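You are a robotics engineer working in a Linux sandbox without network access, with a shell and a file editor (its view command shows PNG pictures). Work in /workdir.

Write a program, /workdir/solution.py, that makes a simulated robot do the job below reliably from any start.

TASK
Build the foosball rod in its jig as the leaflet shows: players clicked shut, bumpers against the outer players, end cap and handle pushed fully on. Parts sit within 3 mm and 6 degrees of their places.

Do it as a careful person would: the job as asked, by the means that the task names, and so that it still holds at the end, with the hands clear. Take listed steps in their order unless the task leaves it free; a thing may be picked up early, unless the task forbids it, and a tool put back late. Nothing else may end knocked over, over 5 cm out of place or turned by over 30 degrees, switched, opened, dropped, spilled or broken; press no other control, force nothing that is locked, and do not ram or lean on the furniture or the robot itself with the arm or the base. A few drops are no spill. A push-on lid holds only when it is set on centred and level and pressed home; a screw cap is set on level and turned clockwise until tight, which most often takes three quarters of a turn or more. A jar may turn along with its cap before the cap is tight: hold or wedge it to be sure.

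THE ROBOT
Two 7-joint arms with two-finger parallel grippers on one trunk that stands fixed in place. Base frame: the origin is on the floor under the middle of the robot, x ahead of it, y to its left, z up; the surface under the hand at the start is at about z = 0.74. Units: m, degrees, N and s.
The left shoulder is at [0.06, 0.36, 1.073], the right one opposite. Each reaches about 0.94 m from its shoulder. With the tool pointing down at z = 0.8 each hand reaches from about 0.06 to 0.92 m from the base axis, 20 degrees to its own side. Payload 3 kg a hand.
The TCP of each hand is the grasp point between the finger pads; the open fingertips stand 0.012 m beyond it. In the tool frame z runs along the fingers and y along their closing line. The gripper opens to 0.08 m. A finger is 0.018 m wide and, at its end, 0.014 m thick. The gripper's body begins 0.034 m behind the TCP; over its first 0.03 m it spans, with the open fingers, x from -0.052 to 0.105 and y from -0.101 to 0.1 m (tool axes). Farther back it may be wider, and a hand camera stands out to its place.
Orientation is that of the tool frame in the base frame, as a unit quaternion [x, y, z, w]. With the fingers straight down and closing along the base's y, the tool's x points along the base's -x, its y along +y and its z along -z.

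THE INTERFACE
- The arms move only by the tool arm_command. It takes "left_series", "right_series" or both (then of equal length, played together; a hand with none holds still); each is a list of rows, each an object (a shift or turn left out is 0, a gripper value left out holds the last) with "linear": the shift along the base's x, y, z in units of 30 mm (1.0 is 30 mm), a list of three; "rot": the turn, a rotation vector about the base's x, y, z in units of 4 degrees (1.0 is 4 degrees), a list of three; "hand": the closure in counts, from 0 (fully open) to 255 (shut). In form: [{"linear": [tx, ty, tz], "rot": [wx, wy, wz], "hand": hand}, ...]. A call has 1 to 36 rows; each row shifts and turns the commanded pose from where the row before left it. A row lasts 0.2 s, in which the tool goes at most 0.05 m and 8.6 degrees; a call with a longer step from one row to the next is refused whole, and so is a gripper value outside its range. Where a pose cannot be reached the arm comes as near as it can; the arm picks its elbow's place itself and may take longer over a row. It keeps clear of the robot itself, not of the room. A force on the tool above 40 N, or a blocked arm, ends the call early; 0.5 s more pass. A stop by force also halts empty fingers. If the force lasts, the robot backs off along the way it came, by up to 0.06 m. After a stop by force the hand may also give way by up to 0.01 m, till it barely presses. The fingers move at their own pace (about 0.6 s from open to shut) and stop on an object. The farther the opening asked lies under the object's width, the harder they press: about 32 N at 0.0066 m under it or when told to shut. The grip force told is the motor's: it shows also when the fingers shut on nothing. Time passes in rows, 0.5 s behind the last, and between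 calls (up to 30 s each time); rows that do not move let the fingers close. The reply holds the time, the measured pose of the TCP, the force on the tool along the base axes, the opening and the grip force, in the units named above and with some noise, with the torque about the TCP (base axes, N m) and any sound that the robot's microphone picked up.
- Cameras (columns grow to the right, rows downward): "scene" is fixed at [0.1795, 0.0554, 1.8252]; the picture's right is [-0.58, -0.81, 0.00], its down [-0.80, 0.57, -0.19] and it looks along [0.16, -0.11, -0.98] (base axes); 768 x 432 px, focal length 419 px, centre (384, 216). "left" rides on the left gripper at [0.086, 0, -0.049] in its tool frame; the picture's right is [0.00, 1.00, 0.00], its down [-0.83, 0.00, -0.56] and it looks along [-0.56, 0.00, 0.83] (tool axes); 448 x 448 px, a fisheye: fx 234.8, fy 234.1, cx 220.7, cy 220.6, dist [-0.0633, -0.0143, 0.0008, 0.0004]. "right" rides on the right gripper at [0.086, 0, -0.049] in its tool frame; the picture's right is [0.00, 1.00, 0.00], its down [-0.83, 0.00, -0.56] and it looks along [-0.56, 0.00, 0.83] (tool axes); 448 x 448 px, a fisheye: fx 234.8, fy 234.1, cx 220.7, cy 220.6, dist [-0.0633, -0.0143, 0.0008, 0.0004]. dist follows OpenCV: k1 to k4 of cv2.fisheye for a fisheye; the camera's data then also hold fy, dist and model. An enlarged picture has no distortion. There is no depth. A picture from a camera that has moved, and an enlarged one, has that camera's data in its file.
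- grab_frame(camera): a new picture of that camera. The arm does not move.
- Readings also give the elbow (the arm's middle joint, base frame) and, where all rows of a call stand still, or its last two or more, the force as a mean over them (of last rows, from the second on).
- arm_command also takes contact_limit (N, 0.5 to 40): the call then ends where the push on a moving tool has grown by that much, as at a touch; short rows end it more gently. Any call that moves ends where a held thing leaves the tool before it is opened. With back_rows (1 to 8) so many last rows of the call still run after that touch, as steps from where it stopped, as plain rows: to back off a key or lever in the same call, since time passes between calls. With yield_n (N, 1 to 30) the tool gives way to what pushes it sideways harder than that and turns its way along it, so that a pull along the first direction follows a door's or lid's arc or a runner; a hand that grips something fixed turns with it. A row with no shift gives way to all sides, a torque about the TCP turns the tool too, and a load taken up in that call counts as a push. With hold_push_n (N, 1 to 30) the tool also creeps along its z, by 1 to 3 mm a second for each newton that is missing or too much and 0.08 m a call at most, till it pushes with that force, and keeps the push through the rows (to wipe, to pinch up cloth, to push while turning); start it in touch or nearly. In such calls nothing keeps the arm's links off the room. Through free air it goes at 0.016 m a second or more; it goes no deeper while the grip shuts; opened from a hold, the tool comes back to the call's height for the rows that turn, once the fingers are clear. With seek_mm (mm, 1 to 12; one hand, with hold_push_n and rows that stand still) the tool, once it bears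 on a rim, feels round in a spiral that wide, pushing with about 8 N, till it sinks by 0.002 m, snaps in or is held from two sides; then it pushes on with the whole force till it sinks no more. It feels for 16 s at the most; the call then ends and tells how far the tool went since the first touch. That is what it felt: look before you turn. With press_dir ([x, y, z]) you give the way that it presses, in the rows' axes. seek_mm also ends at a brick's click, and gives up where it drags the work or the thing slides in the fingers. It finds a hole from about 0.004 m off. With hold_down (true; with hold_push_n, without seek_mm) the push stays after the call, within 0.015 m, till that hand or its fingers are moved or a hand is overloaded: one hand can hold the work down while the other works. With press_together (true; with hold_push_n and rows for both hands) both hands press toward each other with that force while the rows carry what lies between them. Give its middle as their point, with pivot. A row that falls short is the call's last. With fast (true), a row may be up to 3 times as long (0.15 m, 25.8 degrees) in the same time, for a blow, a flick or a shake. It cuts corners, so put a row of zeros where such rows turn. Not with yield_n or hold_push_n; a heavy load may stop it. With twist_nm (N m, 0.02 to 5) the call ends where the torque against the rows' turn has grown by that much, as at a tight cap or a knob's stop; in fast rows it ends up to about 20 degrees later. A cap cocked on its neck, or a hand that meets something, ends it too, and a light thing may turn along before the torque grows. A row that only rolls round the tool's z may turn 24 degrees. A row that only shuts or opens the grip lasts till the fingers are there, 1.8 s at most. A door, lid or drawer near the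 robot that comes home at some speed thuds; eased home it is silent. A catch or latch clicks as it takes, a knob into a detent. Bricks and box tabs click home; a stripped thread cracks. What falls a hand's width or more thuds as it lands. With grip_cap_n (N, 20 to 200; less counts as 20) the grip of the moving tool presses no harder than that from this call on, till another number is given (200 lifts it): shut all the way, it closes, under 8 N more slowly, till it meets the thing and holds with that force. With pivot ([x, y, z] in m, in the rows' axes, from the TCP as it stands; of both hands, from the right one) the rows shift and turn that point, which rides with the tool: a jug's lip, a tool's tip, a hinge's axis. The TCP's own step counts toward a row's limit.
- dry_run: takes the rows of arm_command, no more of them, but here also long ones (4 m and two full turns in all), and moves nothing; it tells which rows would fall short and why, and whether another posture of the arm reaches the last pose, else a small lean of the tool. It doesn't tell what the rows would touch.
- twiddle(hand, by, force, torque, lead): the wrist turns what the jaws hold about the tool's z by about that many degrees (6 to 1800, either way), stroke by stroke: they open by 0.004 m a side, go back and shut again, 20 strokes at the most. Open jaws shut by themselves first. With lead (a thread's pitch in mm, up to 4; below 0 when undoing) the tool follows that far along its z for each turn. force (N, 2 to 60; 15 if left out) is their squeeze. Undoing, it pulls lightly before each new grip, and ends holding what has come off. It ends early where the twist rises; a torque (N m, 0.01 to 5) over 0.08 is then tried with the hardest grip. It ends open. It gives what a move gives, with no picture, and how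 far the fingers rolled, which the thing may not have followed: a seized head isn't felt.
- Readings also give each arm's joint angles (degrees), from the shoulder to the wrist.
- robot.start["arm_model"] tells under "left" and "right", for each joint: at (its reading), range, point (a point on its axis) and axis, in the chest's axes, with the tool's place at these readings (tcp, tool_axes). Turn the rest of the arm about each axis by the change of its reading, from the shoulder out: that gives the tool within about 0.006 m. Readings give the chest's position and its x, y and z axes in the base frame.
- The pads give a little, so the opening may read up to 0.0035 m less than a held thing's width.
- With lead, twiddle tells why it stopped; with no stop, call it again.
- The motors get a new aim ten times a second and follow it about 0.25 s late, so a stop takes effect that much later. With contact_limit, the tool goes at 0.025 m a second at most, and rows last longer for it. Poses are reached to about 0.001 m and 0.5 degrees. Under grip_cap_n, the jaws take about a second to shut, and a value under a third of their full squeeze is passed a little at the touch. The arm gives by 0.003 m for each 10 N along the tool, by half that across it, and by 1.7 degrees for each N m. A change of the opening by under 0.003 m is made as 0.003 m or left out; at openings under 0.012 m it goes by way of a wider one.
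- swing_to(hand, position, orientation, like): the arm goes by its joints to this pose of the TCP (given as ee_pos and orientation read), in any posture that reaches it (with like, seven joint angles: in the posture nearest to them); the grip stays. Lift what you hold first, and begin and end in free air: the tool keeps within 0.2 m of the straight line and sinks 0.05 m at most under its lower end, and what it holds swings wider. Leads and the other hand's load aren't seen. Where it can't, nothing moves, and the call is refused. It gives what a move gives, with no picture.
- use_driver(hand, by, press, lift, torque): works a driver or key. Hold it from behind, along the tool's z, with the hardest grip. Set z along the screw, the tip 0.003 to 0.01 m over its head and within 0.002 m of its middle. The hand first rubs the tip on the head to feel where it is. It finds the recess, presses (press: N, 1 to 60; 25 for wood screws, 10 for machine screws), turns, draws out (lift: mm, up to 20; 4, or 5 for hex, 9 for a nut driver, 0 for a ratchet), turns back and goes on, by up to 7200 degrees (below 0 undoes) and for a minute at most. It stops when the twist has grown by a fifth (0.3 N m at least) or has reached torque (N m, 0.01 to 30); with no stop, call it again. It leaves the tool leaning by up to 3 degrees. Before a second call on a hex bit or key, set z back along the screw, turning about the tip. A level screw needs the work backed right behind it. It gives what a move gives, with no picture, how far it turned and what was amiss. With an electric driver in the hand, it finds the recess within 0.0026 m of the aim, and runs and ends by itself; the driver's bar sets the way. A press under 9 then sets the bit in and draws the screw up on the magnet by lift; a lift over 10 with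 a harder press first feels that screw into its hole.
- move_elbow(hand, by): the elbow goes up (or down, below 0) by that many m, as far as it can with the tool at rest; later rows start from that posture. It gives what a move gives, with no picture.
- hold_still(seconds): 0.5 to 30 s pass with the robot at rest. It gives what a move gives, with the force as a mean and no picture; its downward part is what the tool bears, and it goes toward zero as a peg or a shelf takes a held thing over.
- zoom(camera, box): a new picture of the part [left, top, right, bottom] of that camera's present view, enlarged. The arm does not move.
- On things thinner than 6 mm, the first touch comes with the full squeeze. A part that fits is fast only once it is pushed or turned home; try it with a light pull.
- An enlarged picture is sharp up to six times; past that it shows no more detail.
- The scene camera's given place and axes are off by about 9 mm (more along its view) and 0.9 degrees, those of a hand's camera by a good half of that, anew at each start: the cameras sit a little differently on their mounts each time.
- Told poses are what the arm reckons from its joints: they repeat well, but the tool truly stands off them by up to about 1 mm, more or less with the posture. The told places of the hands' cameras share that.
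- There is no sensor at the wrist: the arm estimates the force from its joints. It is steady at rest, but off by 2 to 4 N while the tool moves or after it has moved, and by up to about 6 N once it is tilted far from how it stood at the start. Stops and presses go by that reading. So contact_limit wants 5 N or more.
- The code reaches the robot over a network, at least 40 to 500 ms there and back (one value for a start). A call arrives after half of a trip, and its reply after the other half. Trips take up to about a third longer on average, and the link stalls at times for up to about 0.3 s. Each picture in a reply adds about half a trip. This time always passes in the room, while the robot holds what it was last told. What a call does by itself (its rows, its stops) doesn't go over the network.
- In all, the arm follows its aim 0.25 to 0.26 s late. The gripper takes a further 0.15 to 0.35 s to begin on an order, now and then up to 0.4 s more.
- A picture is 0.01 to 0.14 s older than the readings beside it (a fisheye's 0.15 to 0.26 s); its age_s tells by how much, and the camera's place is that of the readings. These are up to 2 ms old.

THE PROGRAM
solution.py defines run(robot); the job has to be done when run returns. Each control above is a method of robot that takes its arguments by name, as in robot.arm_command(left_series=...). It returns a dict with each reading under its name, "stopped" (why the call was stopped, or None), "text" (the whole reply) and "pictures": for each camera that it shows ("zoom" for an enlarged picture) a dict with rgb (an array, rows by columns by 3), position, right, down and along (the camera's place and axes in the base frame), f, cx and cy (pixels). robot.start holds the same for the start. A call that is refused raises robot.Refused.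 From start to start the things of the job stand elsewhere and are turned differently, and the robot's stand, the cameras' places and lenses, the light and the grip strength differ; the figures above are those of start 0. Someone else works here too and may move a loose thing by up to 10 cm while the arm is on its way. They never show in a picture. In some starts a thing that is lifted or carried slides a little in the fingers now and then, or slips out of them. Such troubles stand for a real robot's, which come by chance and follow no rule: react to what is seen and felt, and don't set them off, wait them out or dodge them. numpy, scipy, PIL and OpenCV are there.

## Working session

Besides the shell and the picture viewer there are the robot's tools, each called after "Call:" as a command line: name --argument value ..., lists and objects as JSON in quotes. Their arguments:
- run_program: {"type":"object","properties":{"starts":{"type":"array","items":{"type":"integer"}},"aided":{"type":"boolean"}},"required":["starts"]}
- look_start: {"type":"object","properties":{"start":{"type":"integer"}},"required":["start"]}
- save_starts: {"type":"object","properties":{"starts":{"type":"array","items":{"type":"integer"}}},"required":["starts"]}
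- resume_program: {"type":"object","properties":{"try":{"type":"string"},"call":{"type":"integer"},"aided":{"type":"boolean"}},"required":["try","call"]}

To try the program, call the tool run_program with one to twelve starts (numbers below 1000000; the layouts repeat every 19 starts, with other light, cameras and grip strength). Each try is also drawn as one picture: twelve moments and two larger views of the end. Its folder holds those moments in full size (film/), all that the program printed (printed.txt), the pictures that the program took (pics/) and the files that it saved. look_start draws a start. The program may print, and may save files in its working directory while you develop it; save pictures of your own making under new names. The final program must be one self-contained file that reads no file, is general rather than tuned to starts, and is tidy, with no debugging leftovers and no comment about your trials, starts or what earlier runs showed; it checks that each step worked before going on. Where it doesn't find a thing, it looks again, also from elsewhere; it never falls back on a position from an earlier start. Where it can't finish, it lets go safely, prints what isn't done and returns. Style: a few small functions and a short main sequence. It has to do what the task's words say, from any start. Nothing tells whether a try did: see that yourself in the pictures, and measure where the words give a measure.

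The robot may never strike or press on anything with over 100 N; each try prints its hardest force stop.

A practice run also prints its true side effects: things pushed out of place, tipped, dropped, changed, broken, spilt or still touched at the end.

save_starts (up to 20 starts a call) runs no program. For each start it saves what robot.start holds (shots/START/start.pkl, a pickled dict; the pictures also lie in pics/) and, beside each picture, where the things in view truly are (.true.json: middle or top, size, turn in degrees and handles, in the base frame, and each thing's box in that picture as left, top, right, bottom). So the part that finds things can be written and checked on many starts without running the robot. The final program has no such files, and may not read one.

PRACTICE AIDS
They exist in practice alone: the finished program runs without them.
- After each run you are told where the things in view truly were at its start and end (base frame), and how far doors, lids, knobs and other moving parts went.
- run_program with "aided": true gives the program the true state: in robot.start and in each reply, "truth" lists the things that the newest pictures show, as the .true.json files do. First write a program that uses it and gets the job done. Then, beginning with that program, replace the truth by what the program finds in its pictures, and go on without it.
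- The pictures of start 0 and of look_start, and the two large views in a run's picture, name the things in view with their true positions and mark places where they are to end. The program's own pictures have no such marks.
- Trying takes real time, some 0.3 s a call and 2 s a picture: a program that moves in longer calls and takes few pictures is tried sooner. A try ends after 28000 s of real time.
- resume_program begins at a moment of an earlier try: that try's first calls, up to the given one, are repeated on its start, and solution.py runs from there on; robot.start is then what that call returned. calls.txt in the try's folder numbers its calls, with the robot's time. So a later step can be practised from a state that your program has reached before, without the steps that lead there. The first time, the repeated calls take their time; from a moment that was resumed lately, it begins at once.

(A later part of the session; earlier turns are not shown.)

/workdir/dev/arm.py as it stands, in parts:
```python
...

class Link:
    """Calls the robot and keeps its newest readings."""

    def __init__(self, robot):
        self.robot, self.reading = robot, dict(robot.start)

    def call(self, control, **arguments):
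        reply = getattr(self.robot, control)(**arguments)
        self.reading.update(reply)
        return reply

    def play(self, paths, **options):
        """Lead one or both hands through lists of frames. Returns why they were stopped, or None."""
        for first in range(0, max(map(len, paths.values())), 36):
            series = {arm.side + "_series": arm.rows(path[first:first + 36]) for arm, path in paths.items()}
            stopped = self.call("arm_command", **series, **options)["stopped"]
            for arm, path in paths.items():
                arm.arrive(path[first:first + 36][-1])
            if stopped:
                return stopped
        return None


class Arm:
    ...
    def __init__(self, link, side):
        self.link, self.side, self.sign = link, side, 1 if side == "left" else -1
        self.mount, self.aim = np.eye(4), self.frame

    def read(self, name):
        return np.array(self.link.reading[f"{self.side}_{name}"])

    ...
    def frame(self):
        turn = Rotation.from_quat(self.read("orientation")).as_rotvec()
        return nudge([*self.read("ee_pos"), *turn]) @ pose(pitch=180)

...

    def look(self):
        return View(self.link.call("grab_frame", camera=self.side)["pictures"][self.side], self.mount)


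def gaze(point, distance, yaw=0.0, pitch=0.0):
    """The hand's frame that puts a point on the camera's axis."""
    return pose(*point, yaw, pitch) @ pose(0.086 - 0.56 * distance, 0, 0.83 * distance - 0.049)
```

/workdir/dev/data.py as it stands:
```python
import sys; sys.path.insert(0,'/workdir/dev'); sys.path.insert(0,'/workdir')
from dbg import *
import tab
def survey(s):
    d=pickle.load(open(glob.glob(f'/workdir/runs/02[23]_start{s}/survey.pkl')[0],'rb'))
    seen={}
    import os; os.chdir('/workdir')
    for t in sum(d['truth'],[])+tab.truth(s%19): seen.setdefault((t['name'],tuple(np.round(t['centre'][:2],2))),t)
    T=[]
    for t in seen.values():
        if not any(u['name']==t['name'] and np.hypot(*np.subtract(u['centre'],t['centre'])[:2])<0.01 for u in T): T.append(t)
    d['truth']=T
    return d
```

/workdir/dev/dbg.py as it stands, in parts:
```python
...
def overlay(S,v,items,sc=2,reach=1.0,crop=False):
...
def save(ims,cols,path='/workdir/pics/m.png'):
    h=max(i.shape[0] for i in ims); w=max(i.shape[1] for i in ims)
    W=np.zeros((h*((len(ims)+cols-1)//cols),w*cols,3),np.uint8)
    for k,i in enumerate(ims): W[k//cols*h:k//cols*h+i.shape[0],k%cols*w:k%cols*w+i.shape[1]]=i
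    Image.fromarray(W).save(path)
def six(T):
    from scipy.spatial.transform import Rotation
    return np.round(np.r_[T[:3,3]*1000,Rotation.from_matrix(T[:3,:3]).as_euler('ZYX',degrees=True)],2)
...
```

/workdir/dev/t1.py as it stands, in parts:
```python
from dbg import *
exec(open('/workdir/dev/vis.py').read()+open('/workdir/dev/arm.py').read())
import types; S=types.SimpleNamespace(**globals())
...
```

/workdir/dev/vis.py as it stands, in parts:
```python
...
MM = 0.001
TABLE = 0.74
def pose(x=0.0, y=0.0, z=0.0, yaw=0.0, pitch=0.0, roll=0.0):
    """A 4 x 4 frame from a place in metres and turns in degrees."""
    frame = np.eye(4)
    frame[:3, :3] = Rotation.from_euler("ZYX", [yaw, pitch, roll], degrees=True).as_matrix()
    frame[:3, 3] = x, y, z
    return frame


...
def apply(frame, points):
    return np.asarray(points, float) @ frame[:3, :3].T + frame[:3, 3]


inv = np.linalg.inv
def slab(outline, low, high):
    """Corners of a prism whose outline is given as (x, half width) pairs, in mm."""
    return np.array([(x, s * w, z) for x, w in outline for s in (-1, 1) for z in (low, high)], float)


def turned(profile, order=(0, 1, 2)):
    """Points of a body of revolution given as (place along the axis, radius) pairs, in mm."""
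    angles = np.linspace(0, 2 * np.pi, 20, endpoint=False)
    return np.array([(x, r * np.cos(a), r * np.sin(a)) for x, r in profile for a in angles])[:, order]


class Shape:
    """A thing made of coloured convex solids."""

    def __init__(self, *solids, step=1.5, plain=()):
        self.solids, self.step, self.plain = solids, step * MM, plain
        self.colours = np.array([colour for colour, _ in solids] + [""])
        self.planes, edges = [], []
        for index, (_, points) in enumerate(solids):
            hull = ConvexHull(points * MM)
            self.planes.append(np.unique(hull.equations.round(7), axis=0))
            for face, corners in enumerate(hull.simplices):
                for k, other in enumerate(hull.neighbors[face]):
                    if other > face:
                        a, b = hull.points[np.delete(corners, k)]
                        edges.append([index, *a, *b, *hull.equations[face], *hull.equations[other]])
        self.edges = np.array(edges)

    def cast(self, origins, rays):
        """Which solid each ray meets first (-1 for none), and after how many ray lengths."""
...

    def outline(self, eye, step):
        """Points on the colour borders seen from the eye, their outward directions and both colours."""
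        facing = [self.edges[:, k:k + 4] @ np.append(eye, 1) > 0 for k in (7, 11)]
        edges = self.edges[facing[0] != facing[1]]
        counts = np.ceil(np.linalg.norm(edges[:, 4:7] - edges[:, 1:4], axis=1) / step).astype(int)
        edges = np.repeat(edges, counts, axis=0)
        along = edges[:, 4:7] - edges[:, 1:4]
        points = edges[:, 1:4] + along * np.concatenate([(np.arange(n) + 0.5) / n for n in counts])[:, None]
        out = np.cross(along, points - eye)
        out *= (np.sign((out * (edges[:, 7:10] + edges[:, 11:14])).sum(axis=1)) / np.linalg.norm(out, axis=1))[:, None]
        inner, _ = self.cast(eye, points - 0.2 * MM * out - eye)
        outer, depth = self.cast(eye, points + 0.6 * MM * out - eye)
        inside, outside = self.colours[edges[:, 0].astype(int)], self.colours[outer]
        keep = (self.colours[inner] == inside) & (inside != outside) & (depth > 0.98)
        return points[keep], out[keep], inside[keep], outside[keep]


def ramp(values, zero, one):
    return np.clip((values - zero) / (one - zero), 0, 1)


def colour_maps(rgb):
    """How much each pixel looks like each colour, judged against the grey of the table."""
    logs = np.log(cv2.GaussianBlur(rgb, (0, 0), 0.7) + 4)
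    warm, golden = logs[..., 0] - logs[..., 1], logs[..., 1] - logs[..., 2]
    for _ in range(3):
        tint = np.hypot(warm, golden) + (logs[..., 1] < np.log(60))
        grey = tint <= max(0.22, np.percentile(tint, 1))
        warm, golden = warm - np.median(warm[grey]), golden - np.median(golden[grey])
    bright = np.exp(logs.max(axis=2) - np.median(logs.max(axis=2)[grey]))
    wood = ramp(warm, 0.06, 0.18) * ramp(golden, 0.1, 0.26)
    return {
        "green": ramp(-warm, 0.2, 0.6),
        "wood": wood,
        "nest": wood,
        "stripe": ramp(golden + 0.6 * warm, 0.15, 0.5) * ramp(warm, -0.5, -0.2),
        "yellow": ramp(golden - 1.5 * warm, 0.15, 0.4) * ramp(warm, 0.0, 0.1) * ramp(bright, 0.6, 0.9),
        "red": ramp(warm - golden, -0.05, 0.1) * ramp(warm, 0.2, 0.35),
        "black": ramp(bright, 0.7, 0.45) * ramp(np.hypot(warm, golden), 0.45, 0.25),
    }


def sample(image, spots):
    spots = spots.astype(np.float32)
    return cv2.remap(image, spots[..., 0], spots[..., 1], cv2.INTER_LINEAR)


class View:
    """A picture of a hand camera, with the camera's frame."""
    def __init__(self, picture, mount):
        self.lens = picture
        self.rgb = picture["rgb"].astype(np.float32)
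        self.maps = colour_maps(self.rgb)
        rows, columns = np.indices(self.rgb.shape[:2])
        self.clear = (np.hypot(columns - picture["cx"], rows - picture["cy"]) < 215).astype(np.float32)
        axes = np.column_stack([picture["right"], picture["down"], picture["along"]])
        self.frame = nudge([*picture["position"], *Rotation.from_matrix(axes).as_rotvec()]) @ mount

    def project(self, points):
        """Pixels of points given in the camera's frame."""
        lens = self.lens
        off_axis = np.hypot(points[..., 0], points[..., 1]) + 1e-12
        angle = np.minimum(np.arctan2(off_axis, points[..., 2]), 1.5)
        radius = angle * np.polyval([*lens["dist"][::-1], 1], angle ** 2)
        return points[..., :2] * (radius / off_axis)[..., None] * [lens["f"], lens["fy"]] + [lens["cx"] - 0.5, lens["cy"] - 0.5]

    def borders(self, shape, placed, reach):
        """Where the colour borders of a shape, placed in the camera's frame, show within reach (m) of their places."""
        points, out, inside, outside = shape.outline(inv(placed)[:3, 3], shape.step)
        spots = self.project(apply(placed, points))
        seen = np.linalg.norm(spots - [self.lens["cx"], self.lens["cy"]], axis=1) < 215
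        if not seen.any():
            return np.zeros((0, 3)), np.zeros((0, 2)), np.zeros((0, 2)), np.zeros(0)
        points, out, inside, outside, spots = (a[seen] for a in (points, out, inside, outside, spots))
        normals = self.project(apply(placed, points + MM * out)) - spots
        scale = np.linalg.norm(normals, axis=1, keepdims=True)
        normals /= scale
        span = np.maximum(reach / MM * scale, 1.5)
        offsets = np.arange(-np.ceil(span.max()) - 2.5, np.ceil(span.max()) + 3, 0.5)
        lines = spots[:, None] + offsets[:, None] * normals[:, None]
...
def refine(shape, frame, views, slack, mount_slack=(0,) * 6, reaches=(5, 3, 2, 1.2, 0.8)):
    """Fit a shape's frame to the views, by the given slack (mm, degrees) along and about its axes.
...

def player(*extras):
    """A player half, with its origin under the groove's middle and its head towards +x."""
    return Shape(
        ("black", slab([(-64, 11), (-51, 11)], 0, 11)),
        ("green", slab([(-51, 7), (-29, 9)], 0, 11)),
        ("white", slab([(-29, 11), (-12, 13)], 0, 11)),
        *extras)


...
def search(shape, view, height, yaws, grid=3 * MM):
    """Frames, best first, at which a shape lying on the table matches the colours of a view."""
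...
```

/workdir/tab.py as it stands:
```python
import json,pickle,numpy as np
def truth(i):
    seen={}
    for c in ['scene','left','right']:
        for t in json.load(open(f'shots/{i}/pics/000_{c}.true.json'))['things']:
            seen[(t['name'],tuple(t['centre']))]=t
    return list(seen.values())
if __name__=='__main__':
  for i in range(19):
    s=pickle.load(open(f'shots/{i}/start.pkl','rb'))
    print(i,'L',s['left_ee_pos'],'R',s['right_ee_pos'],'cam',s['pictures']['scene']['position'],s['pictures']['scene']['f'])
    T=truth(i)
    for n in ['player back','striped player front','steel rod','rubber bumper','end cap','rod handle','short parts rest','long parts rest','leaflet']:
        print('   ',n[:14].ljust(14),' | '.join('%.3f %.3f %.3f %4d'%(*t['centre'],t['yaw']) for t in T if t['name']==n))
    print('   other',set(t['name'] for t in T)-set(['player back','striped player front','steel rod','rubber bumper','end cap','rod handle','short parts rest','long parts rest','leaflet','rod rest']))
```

View /workdir/pics/m.png

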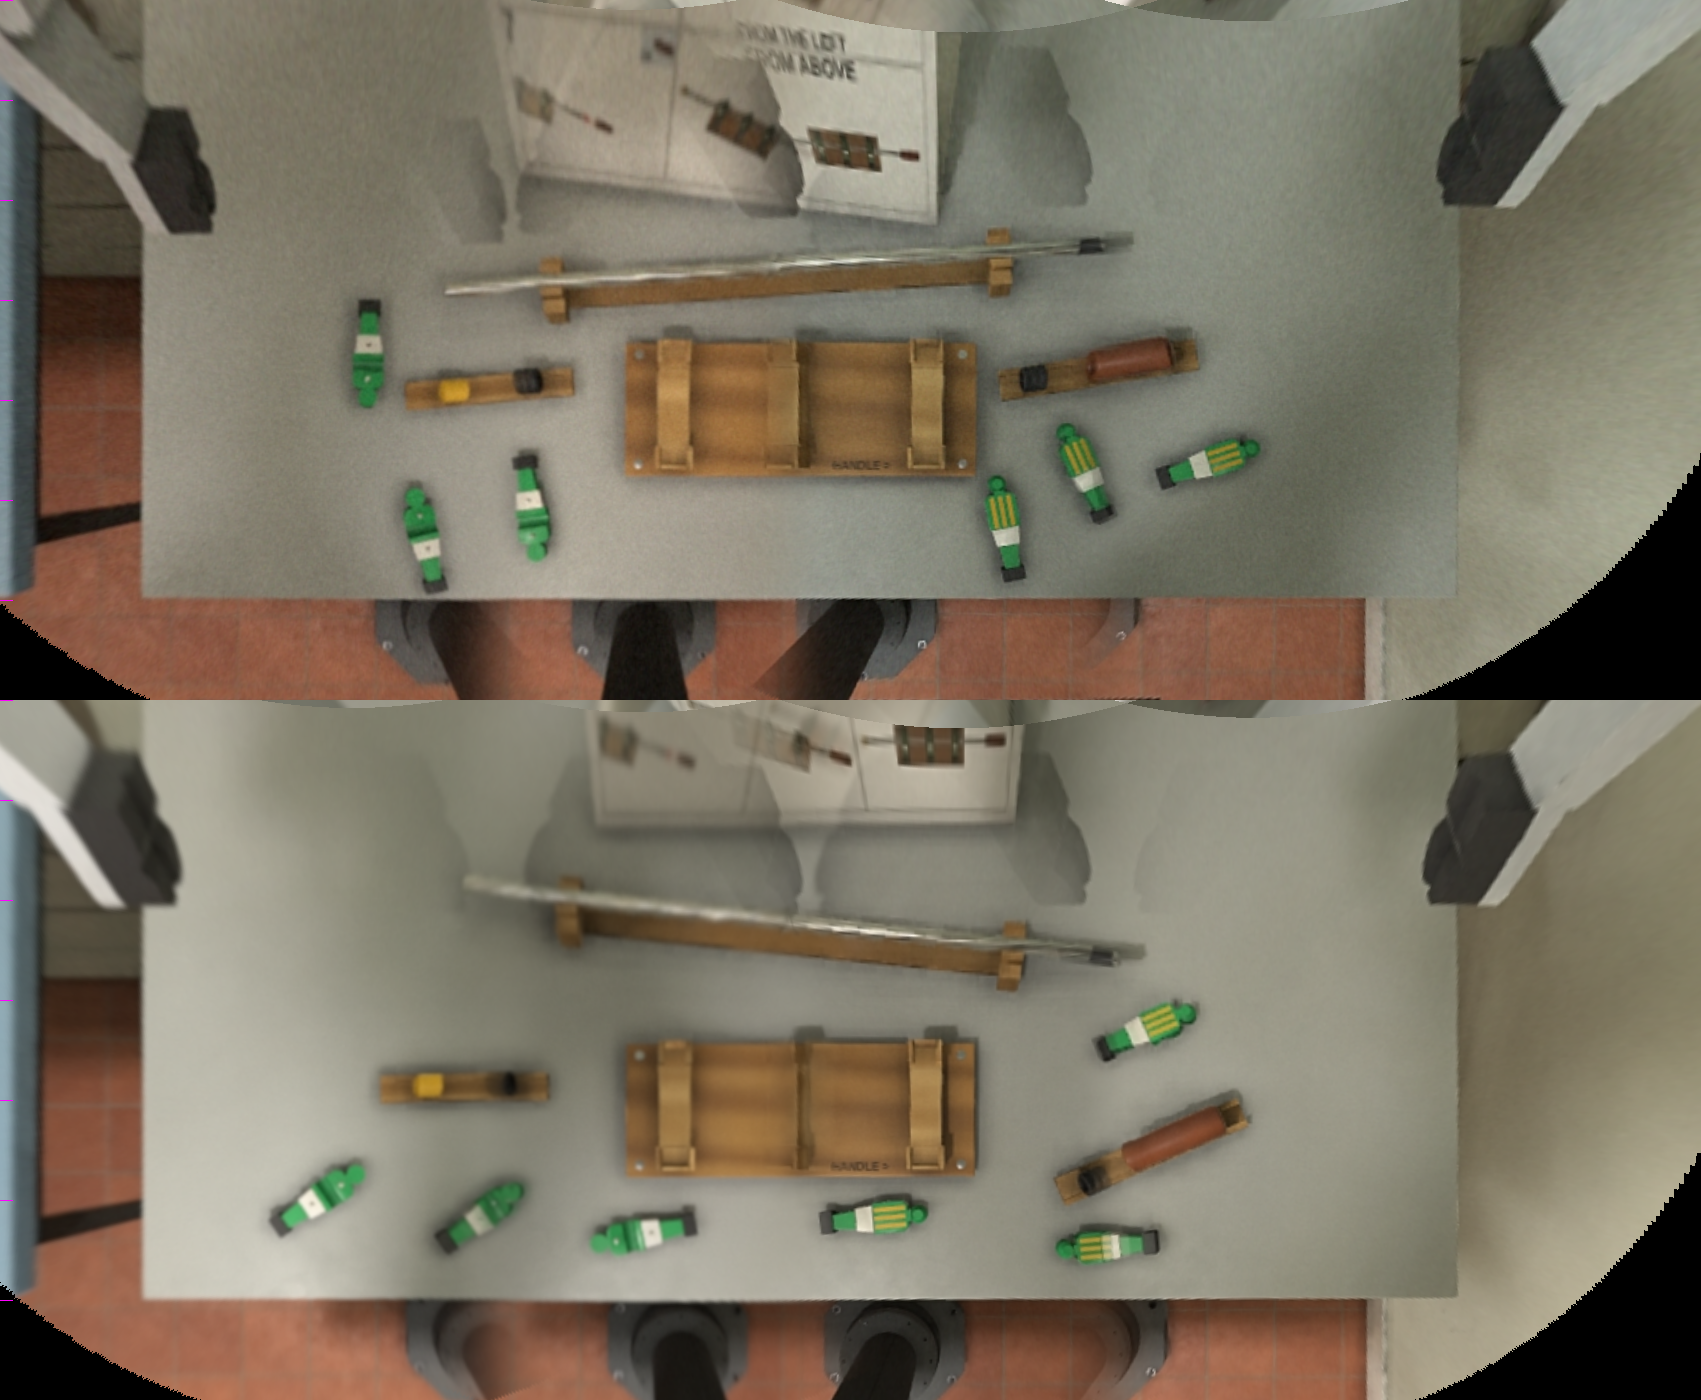

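```bash
cd /workdir && mkdir -p dev/old && cp dev/vis.py dev/old/vis1.py && cp dev/arm.py dev/old/arm1.py
python3 - <<'EOF'
s=open('dev/vis.py').read()
s=s.replace('''    def __init__(self, *solids, step=1.5, plain=()):
        self.solids, self.step, self.plain = solids, step * MM, plain
        self.colours = np.array([colour for colour, _ in solids] + [""])
        self.planes, edges = [], []
        for index, (_, points) in enumerate(solids):
            hull = ConvexHull(points * MM)
''','''    def __init__(self, name, *solids, step=1.5, plain=()):
        self.name, self.step, self.plain = name, step * MM, plain
        self.colours = np.array([colour for colour, _ in solids] + [""])
        self.solids = [points * MM for _, points in solids]
        self.low, self.high = np.vstack(self.solids).min(axis=0), np.vstack(self.solids).max(axis=0)
        self.planes, edges = [], []
        for index, points in enumerate(self.solids):
            hull = ConvexHull(points)
''')
s=s.replace('''    def outline(self, eye, step):
''','''    def top(self, places):
        """The colours and the points of the upper surface over places (x, y); the colour is empty beside the shape."""
        which, depth = self.cast(np.insert(places, 2, 1, axis=1), np.tile([0, 0, -1], (len(places), 1)))
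        return self.colours[which], np.insert(places, 2, 1 - depth, axis=1)

    def skin(self, step=3 * MM):
        """Points all over the upper surface, and their colours."""
        colours, points = self.top(np.mgrid[self.low[0]:self.high[0]:step, self.low[1]:self.high[1]:step].reshape(2, -1).T + step / 3)
        return points[colours != ""], colours[colours != ""]

    def outline(self, eye):
''').replace("axis=1) / step).astype(int)","axis=1) / self.step).astype(int)")
s=s.replace('''        "black": ramp(bright, 0.7, 0.45) * ramp(np.hypot(warm, golden), 0.45, 0.25),
''','''        "black": ramp(bright, 0.7, 0.45) * ramp(np.hypot(warm, golden), 0.45, 0.25),
        "paper": 2 * np.clip(np.log(bright), -0.3, 0.6) * ramp(np.hypot(warm, golden), 0.35, 0.2),
''')
s=s.replace('''        self.maps = colour_maps(self.rgb)
        rows, columns = np.indices(self.rgb.shape[:2])
        self.clear = (np.hypot(columns - picture["cx"], rows - picture["cy"]) < 215).astype(np.float32)
''','''        self.maps = colour_maps(self.rgb)
        self.unexplained = {colour: image.copy() for colour, image in self.maps.items()}
        rows, columns = np.indices(self.rgb.shape[:2])
        self.clear = ((np.hypot(columns - picture["cx"], rows - picture["cy"]) < 215) & (rows < 385)).astype(np.float32)
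''')
s=s.replace('''    def borders(self, shape, placed, reach):
''','''    def values(self, image, points):
        """What one of the view's maps holds at points given in the base frame."""
        return sample(image, self.project(apply(inv(self.frame), points)))

    def blank(self, images, shape, frame, margin=2):
        """Wipe a shape out of some of the view's maps."""
        covered = np.zeros(self.clear.shape, np.uint8)
        for index in range(len(shape.solids)):
            edges = shape.edges[shape.edges[:, 0] == index]
            points = np.linspace(edges[:, 1:4], edges[:, 4:7], 6).reshape(-1, 3)
            pixels = self.project(apply(inv(self.frame) @ frame, points))
            cv2.fillConvexPoly(covered, cv2.convexHull(np.rint(pixels).astype(np.int32)), 1)
        covered = cv2.dilate(covered, np.ones((2 * margin + 1,) * 2, np.uint8))
        for image in images:
            image[covered > 0] = 0

    def borders(self, shape, placed, reach):
''').replace("shape.outline(inv(placed)[:3, 3], shape.step)","shape.outline(inv(placed)[:3, 3])")
s=s.replace('''        seen = np.linalg.norm(spots - [self.lens["cx"], self.lens["cy"]], axis=1) < 215
''','''        seen = sample(self.clear, spots) > 0.5
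''')
s=s.replace('''def sample(image, spots):
    spots = spots.astype(np.float32)
    return cv2.remap(image, spots[..., 0], spots[..., 1], cv2.INTER_LINEAR)
''','''def sample(image, spots):
    """The values of an image at a list or a grid of pixel places."""
    grid = spots.reshape(len(spots), -1, 2).astype(np.float32)
    return cv2.remap(image, grid, None, cv2.INTER_LINEAR).reshape(spots.shape[:-1] + image.shape[2:])
''')
s=s[:s.index('def player(')]+'''def search(shape, views, table, height, yaws, grid=3 * MM):
    """Frames, best first, at which a shape lying flat matches the colours that are not yet explained in the views."""
    plane = apply(table, np.moveaxis(np.mgrid[-0.2:0.42:grid, -0.66:0.66:grid, height:height + 0.5:1][..., 0], 0, -1))
    colours = [c for c in views[0].maps if c in shape.colours and c != "stripe"]
    maps, total = 0, 1e-3
    for view in views:
        points = apply(inv(view.frame), plane)
        pixels, distance = view.project(points), np.linalg.norm(points, axis=2)
        weight = sample(view.clear, pixels) * (distance < 0.7) / distance ** 8
        maps, total = maps + weight * np.array([sample(view.unexplained[c], pixels) for c in colours]), total + weight
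    maps = (maps / total).astype(np.float32)
    radius = int(np.linalg.norm(np.maximum(-shape.low, shape.high)[:2]) / grid) + 4
    places = np.mgrid[-radius:radius + 1, -radius:radius + 1].reshape(2, -1).T * grid
    labels = shape.top(places)[0].reshape(2 * radius + 1, -1)
    labels[labels == "nest"] = "wood"
    around = cv2.dilate(np.uint8(labels != ""), np.ones((7, 7), np.uint8)) * (labels == "")
    kernels = [np.float32((labels == c) / (labels == c).sum() - around / around.sum()) for c in colours]
    scores = np.zeros((len(yaws), *plane.shape[:2]), np.float32)
    for score, yaw in zip(scores, yaws):
        turn = cv2.getRotationMatrix2D((radius, radius), float(yaw), 1)
        for image, kernel in zip(maps, kernels):
            score += cv2.filter2D(image, -1, cv2.warpAffine(kernel, turn, kernel.shape), borderType=cv2.BORDER_CONSTANT)
    best, turns, found = scores.max(axis=0) / len(colours), scores.argmax(axis=0), []
    while len(found) < 8 and (best.max() > 0.3 or not found):
        cell = np.unravel_index(best.argmax(), best.shape)
        found.append((best[cell], pose(*plane[cell][:2], TABLE, yaws[turns[cell]])))
        best[np.linalg.norm(plane - plane[cell], axis=2) < 0.45 * max(shape.high - shape.low)] = 0
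    return found


def player(name, *extras):
    """A player half, with its origin under the groove's middle and its head towards +x."""
    return Shape(name, ("black", slab([(-64, 11), (-51, 11)], 0, 11)), ("green", slab([(-51, 7), (-29, 9)], 0, 11)),
                 ("white", slab([(-29, 11), (-12, 13)], 0, 11)), ("green", slab([(22, 5), (25, 5)], 0, 11)), *extras)


def head(*profile):
    return "green", turned(profile, (1, 2, 0)) + [31, 0, 0]


def channel(name, length, width):
    """A parts rest: a floor between two rails."""
    rail = slab([(-length / 2, 2), (length / 2, 2)], 0, 7.5)
    return Shape(name, ("wood", slab([(-length / 2, width / 2), (length / 2, width / 2)], 0, 5)),
                 *[("wood", rail + [0, s * (width / 2 - 2), 0]) for s in (-1, 1)], step=2.5)


PITCH, FLOOR, HALF, TIP = 130 * MM, 30 * MM, 11 * MM, 342 * MM
BACK = player("player back", ("green", slab([(-12, 15), (-6, 15)], 0, 11)), ("green", slab([(-6, 15), (6, 15)], 0, 5)),
              ("green", slab([(6, 15), (17, 15), (22, 10)], 0, 11)), head((0, 9), (11, 9)))
FRONT = player("player front", ("green", slab([(-12, 15), (17, 15), (22, 10)], 0, 11)), head((0, 9), (7, 9), (11, 5)),
               *[("stripe", slab([(-10.5, 2.2), (19.5, 2.2)], 11, 11.1) + [0, y, 0]) for y in (-8, 0, 8)])
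BUMPER = Shape("bumper", ("black", turned([(-11, 9.5), (-9, 12), (9, 12), (11, 9.5)])))
CAP = Shape("end cap", ("yellow", turned([(-12, 7), (-9, 10.5), (11, 10.5), (12, 9.5)])))
HANDLE = Shape("handle", ("red", turned([(-47.5, 9.5), (-45, 13), (-39, 15), (10, 15), (33, 14)])),
               ("red", turned([(33, 14), (41, 15), (46, 15), (47.5, 13.5)])))
ROD = Shape("rod", ("steel", turned([(-289.5, 6), (340, 6), (342, 4.8)], (1, 0, 2))),
            ("black", turned([(-339.5, 6.05), (-289.5, 6.05)], (1, 0, 2))),
            ("steel", turned([(-342, 4.8), (-339.5, 6)], (1, 0, 2))),
            *[("steel", turned([(s * 16, 6), (s * 18, 8.5), (s * 21.5, 8.5)], (1, 0, 2))) for s in (-1, 1)],
            step=2, plain=("steel",))
JIG = Shape("jig", ("wood", slab([(-75.5, 174.5), (51.5, 174.5)], 0, 13.7)),
            *[(colour, slab(outline, low, high) + [0, y, 0]) for y in (-130, 0, 130) for colour, outline, low, high in (
                ("wood", [(-69.5, 16.4), (-50, 16.4)], 13.7, 35.6), ("wood", [(-50, 14), (27, 14)], 13.7, 29.9),
                ("nest", [(-48, 14), (22, 14)], 29.9, 30), ("wood", [(27, 14.4), (45.5, 14.4)], 13.7, 35.6))],
            step=2.5, plain=("nest",))
ROD_REST = Shape("rod rest", ("wood", slab([(-13, 210), (13, 210)], 0, 6)),
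                 *[("wood", slab([(-26, 10), (26, 10)], 0, 24) + [0, y, 0]) for y in (-220, 220)], step=3)
RESTS = channel("short rest", 170, 26), channel("long rest", 200, 29)
LEAFLET_EDGE = Shape("leaflet's edge", ("paper", slab([(0, 210), (30, 210)], 0, 1)))
LEAFLET = Shape("leaflet", *[("paper", slab([(x - 4, 216), (200, 216)], 0, 2 * x + 10)) for x in range(0, 140, 5)])
'''
open('dev/vis.py','w').write(s)

a=open('dev/arm.py').read()
a=a.replace('''    def look(self):
        return View(self.link.call("grab_frame", camera=self.side)["pictures"][self.side], self.mount)
''','''    def look(self):
        view = View(self.link.call("grab_frame", camera=self.side)["pictures"][self.side], self.mount)
        for turn in (0, 180):
            view.blank([view.clear], FINGER, self.frame @ pose(yaw=turn) @ pose(y=self.read("gripper_width") / 2), 3)
        return view
''').replace('''class Link:''','''FINGER = Shape("finger", ("pad", slab([(-9, 7.25), (9, 7.25)], -12, 12) + [0, 7.25, 0]),
               ("arm", np.array([(x, y, z) for x in (-9, 9) for y, z in ((6, 12), (15, 12), (27, 26), (27, 40), (12, 40))])))


class Link:''')
open('dev/arm.py','w').write(a)
EOF
cat > dev/t2.py <<'EOF'
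import sys,time; sys.path.insert(0,'/workdir/dev')
from data import *
import types
S=types.ModuleType('S'); exec(open('/workdir/dev/vis.py').read()+open('/workdir/dev/arm.py').read(),S.__dict__)
def view(p,mount,width=0.08):
    v=S.View(p,np.eye(4)); cam=v.frame.copy(); v.frame=cam@mount
    C=np.eye(4); C[:3,:3]=np.column_stack([[0,1,0],[-0.829,0,-0.559],[-0.559,0,0.829]]); C[:3,3]=[0.086,0,-0.049]
    hand=cam@S.inv(C)@S.pose(pitch=180)
    for turn in (0,180): v.blank([v.clear],S.FINGER,hand@S.pose(yaw=turn)@S.pose(y=width/2),3)
    return v
def views_of(d): return [view(p,d[s][1]) for s in ('left','right') for p in d[s][2][6:]]
if __name__=='__main__':
  ims=[]
  for s in range(19,38):
    if s==22: continue
    d=survey(s); V=views_of(d); jig=d['right'][0]; t0=time.time()
    for v in V: v.blank([v.unexplained['wood']],S.JIG,jig,4)
    T={t['name']:t for t in d['truth']}
    f=S.search(S.LEAFLET_EDGE,V,jig,0.003,np.arange(-27,28,1.5),4*S.MM)
    L=T['leaflet']; E=S.pose(*L['centre'][:2],0.74,L['yaw']+90)@S.pose(-0.0965)
    print(s,'leaf',[round(float(x[0]),2) for x in f[:3]],six(S.inv(E)@f[0][1])[[0,1,3]],end=' ')
    f=S.search(S.ROD_REST,V,jig,0.008,np.arange(-20,21,1.5))
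    L=T['rod rest']; E=S.pose(*L['centre'][:2],0.74,L['yaw']+90)
    R,q,_=S.refine(S.ROD_REST,f[0][1],V,(5,5,0,0,0,2))
    print('rest',[round(float(x[0]),2) for x in f[:3]],six(S.inv(E)@f[0][1])[[0,1,3]],six(S.inv(E)@R)[[0,1,3]],round(q,2),end=' ')
    L=T['steel rod']; E=S.pose(*L['centre'],L['yaw'])
    Q,q,_=S.refine(S.ROD,R@S.pose(z=0.028),V,(3,10,0,0,0,0.5),reaches=(8,5,3,2,1.2))
    print('rod',six(S.inv(E)@Q)[[0,1,3]],round(q,2),round(time.time()-t0,1))
    if s==19:
        ims=[overlay(S,v,[(S.ROD_REST,R),(S.ROD,Q)],sc=2) for v in V[:1]]+[cv2.resize((V[0].rgb*(0.4+0.6*V[0].clear[...,None])).astype('u1'),None,fx=2,fy=2)]
  save([i[::-1,::-1] for i in ims],2)
EOF
python3 dev/t2.py
```

```text
19 leaf [0.32] [2.61 4.59 1.  ] rest [0.6, 0.34, 0.31] [-5.65  1.46  1.  ] [ 0.88 -0.33  0.48] 0.69 rod [1.71 0.25 0.08] 0.6 0.5
20 leaf [0.34] [-73.23 151.2   -6.5 ] rest [0.61, 0.34, 0.33] [-5.12  2.83  0.5 ] [ 0.58  0.35 -0.34] 0.63 rod [ 2.45 -0.29 -0.77] 0.56 0.5
21 leaf [0.27] [ 0.26 -0.34  0.  ] rest [0.71, 0.38, 0.37] [-4.2  -0.24 -0.5 ] [ 1.19 -0.5  -0.18] 0.83 rod [ 3.16 -0.03 -0.5 ] 0.52 0.4
23 leaf [0.26] [-74.2  220.08 -12.5 ] rest [0.58, 0.32, 0.31] [-5.66  1.51 -1.  ] [-2.08  2.03  0.2 ] 0.64 rod [-0.12  1.97  0.11] 0.54 0.5
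24 leaf [0.34] [-121.75   55.44    7.  ] rest [0.61, 0.33, 0.32] [-5.76 -1.33 -0.5 ] [-0.51 -1.42 -0.38] 0.61 rod [ 2.16  0.71 -0.87] 0.64 0.5
25 leaf [0.36] [-1.43  1.38  0.  ] rest [0.61, 0.34, 0.32] [-6.61 -1.03 -0.5 ] [-0.85 -0.4   0.3 ] 0.66 rod [ 1.91  0.24 -0.05] 0.63 0.5
26 leaf [0.31] [ 0.2   0.64 -0.5 ] rest [0.65, 0.36, 0.33] [-7.21  0.95 -0.5 ] [0.71 1.64 0.2 ] 0.71 rod [ 3.33  1.18 -0.19] 0.57 0.5
27 leaf [0.3] [ 2.27  4.77 -0.5 ] rest [0.61, 0.33, 0.32] [-4.62  0.04  0.5 ] [-0.76 -0.77  0.14] 0.64 rod [ 2.02 -0.86 -0.17] 0.59 0.5
28 leaf [0.29] [ 0.06  0.83 -0.5 ] rest [0.57, 0.31, 0.3] [-7.22  0.05  0.5 ] [-0.35 -0.    0.03] 0.62 rod [ 2.35  1.   -0.43] 0.62 0.5
29 leaf [0.3] [ 3.33  4.45 -1.  ] rest [0.69, 0.38, 0.37] [-3.18 -3.1  -1.5 ] [ 1.77 -0.39 -0.52] 0.85 rod [ 4.09  0.04 -0.87] 0.56 0.4
30 leaf [0.26] [1.34 5.27 0.5 ] rest [0.64, 0.35, 0.33] [-5.78  2.16 -1.5 ] [ 0.77  1.05 -0.34] 0.73 rod [ 0.83  2.11 -0.37] 0.57 0.4
31 leaf [0.34] [ 0.38  9.07 -1.  ] rest [0.64, 0.34, 0.33] [-5.02  0.79 -0.  ] [-0.81 -0.32 -0.41] 0.69 rod [ 0.89  1.8  -0.8 ] 0.55 0.5
32 leaf [0.29] [-472.36   45.26    0.  ] rest [0.67, 0.36, 0.34] [-6.87  0.74 -0.5 ] [0.17 0.68 0.25] 0.75 rod [ 1.27  1.31 -0.06] 0.59 0.5
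33 leaf [0.27] [ 3.56 -2.75 -0.5 ] rest [0.71, 0.38, 0.37] [-2.83  1.03  0.5 ] [ 1.75 -0.47  0.32] 0.81 rod [ 4.79 -0.73  0.07] 0.42 0.5
34 leaf [0.26] [-97.03 123.3  -12.5 ] rest [0.6, 0.33, 0.32] [-5.62 -1.08 -0.  ] [0.8  0.26 0.36] 0.7 rod [ 3.31 -0.57 -0.07] 0.63 0.5
35 leaf [0.3] [ 1.42 -0.3   1.  ] rest [0.69, 0.36, 0.36] [-4.95 -1.12 -0.  ] [ 0.91 -0.67  0.19] 0.81 rod [ 4.02  1.04 -0.27] 0.58 0.5
36 leaf [0.28] [-156.19   24.39    6.  ] rest [0.62, 0.34, 0.33] [-8.72 -0.33 -0.5 ] [-5.12 -1.58 -0.69] 0.61 rod [ 0.08 -1.53 -0.42] 0.62 0.5
37 leaf [0.3] [20.4  -0.78 -1.5 ] rest [0.6, 0.34, 0.31] [-3.91  0.07  0.  ] [ 2.01  0.42 -0.57] 0.69 rod [ 2.05 -0.09 -0.92] 0.64 0.5
```

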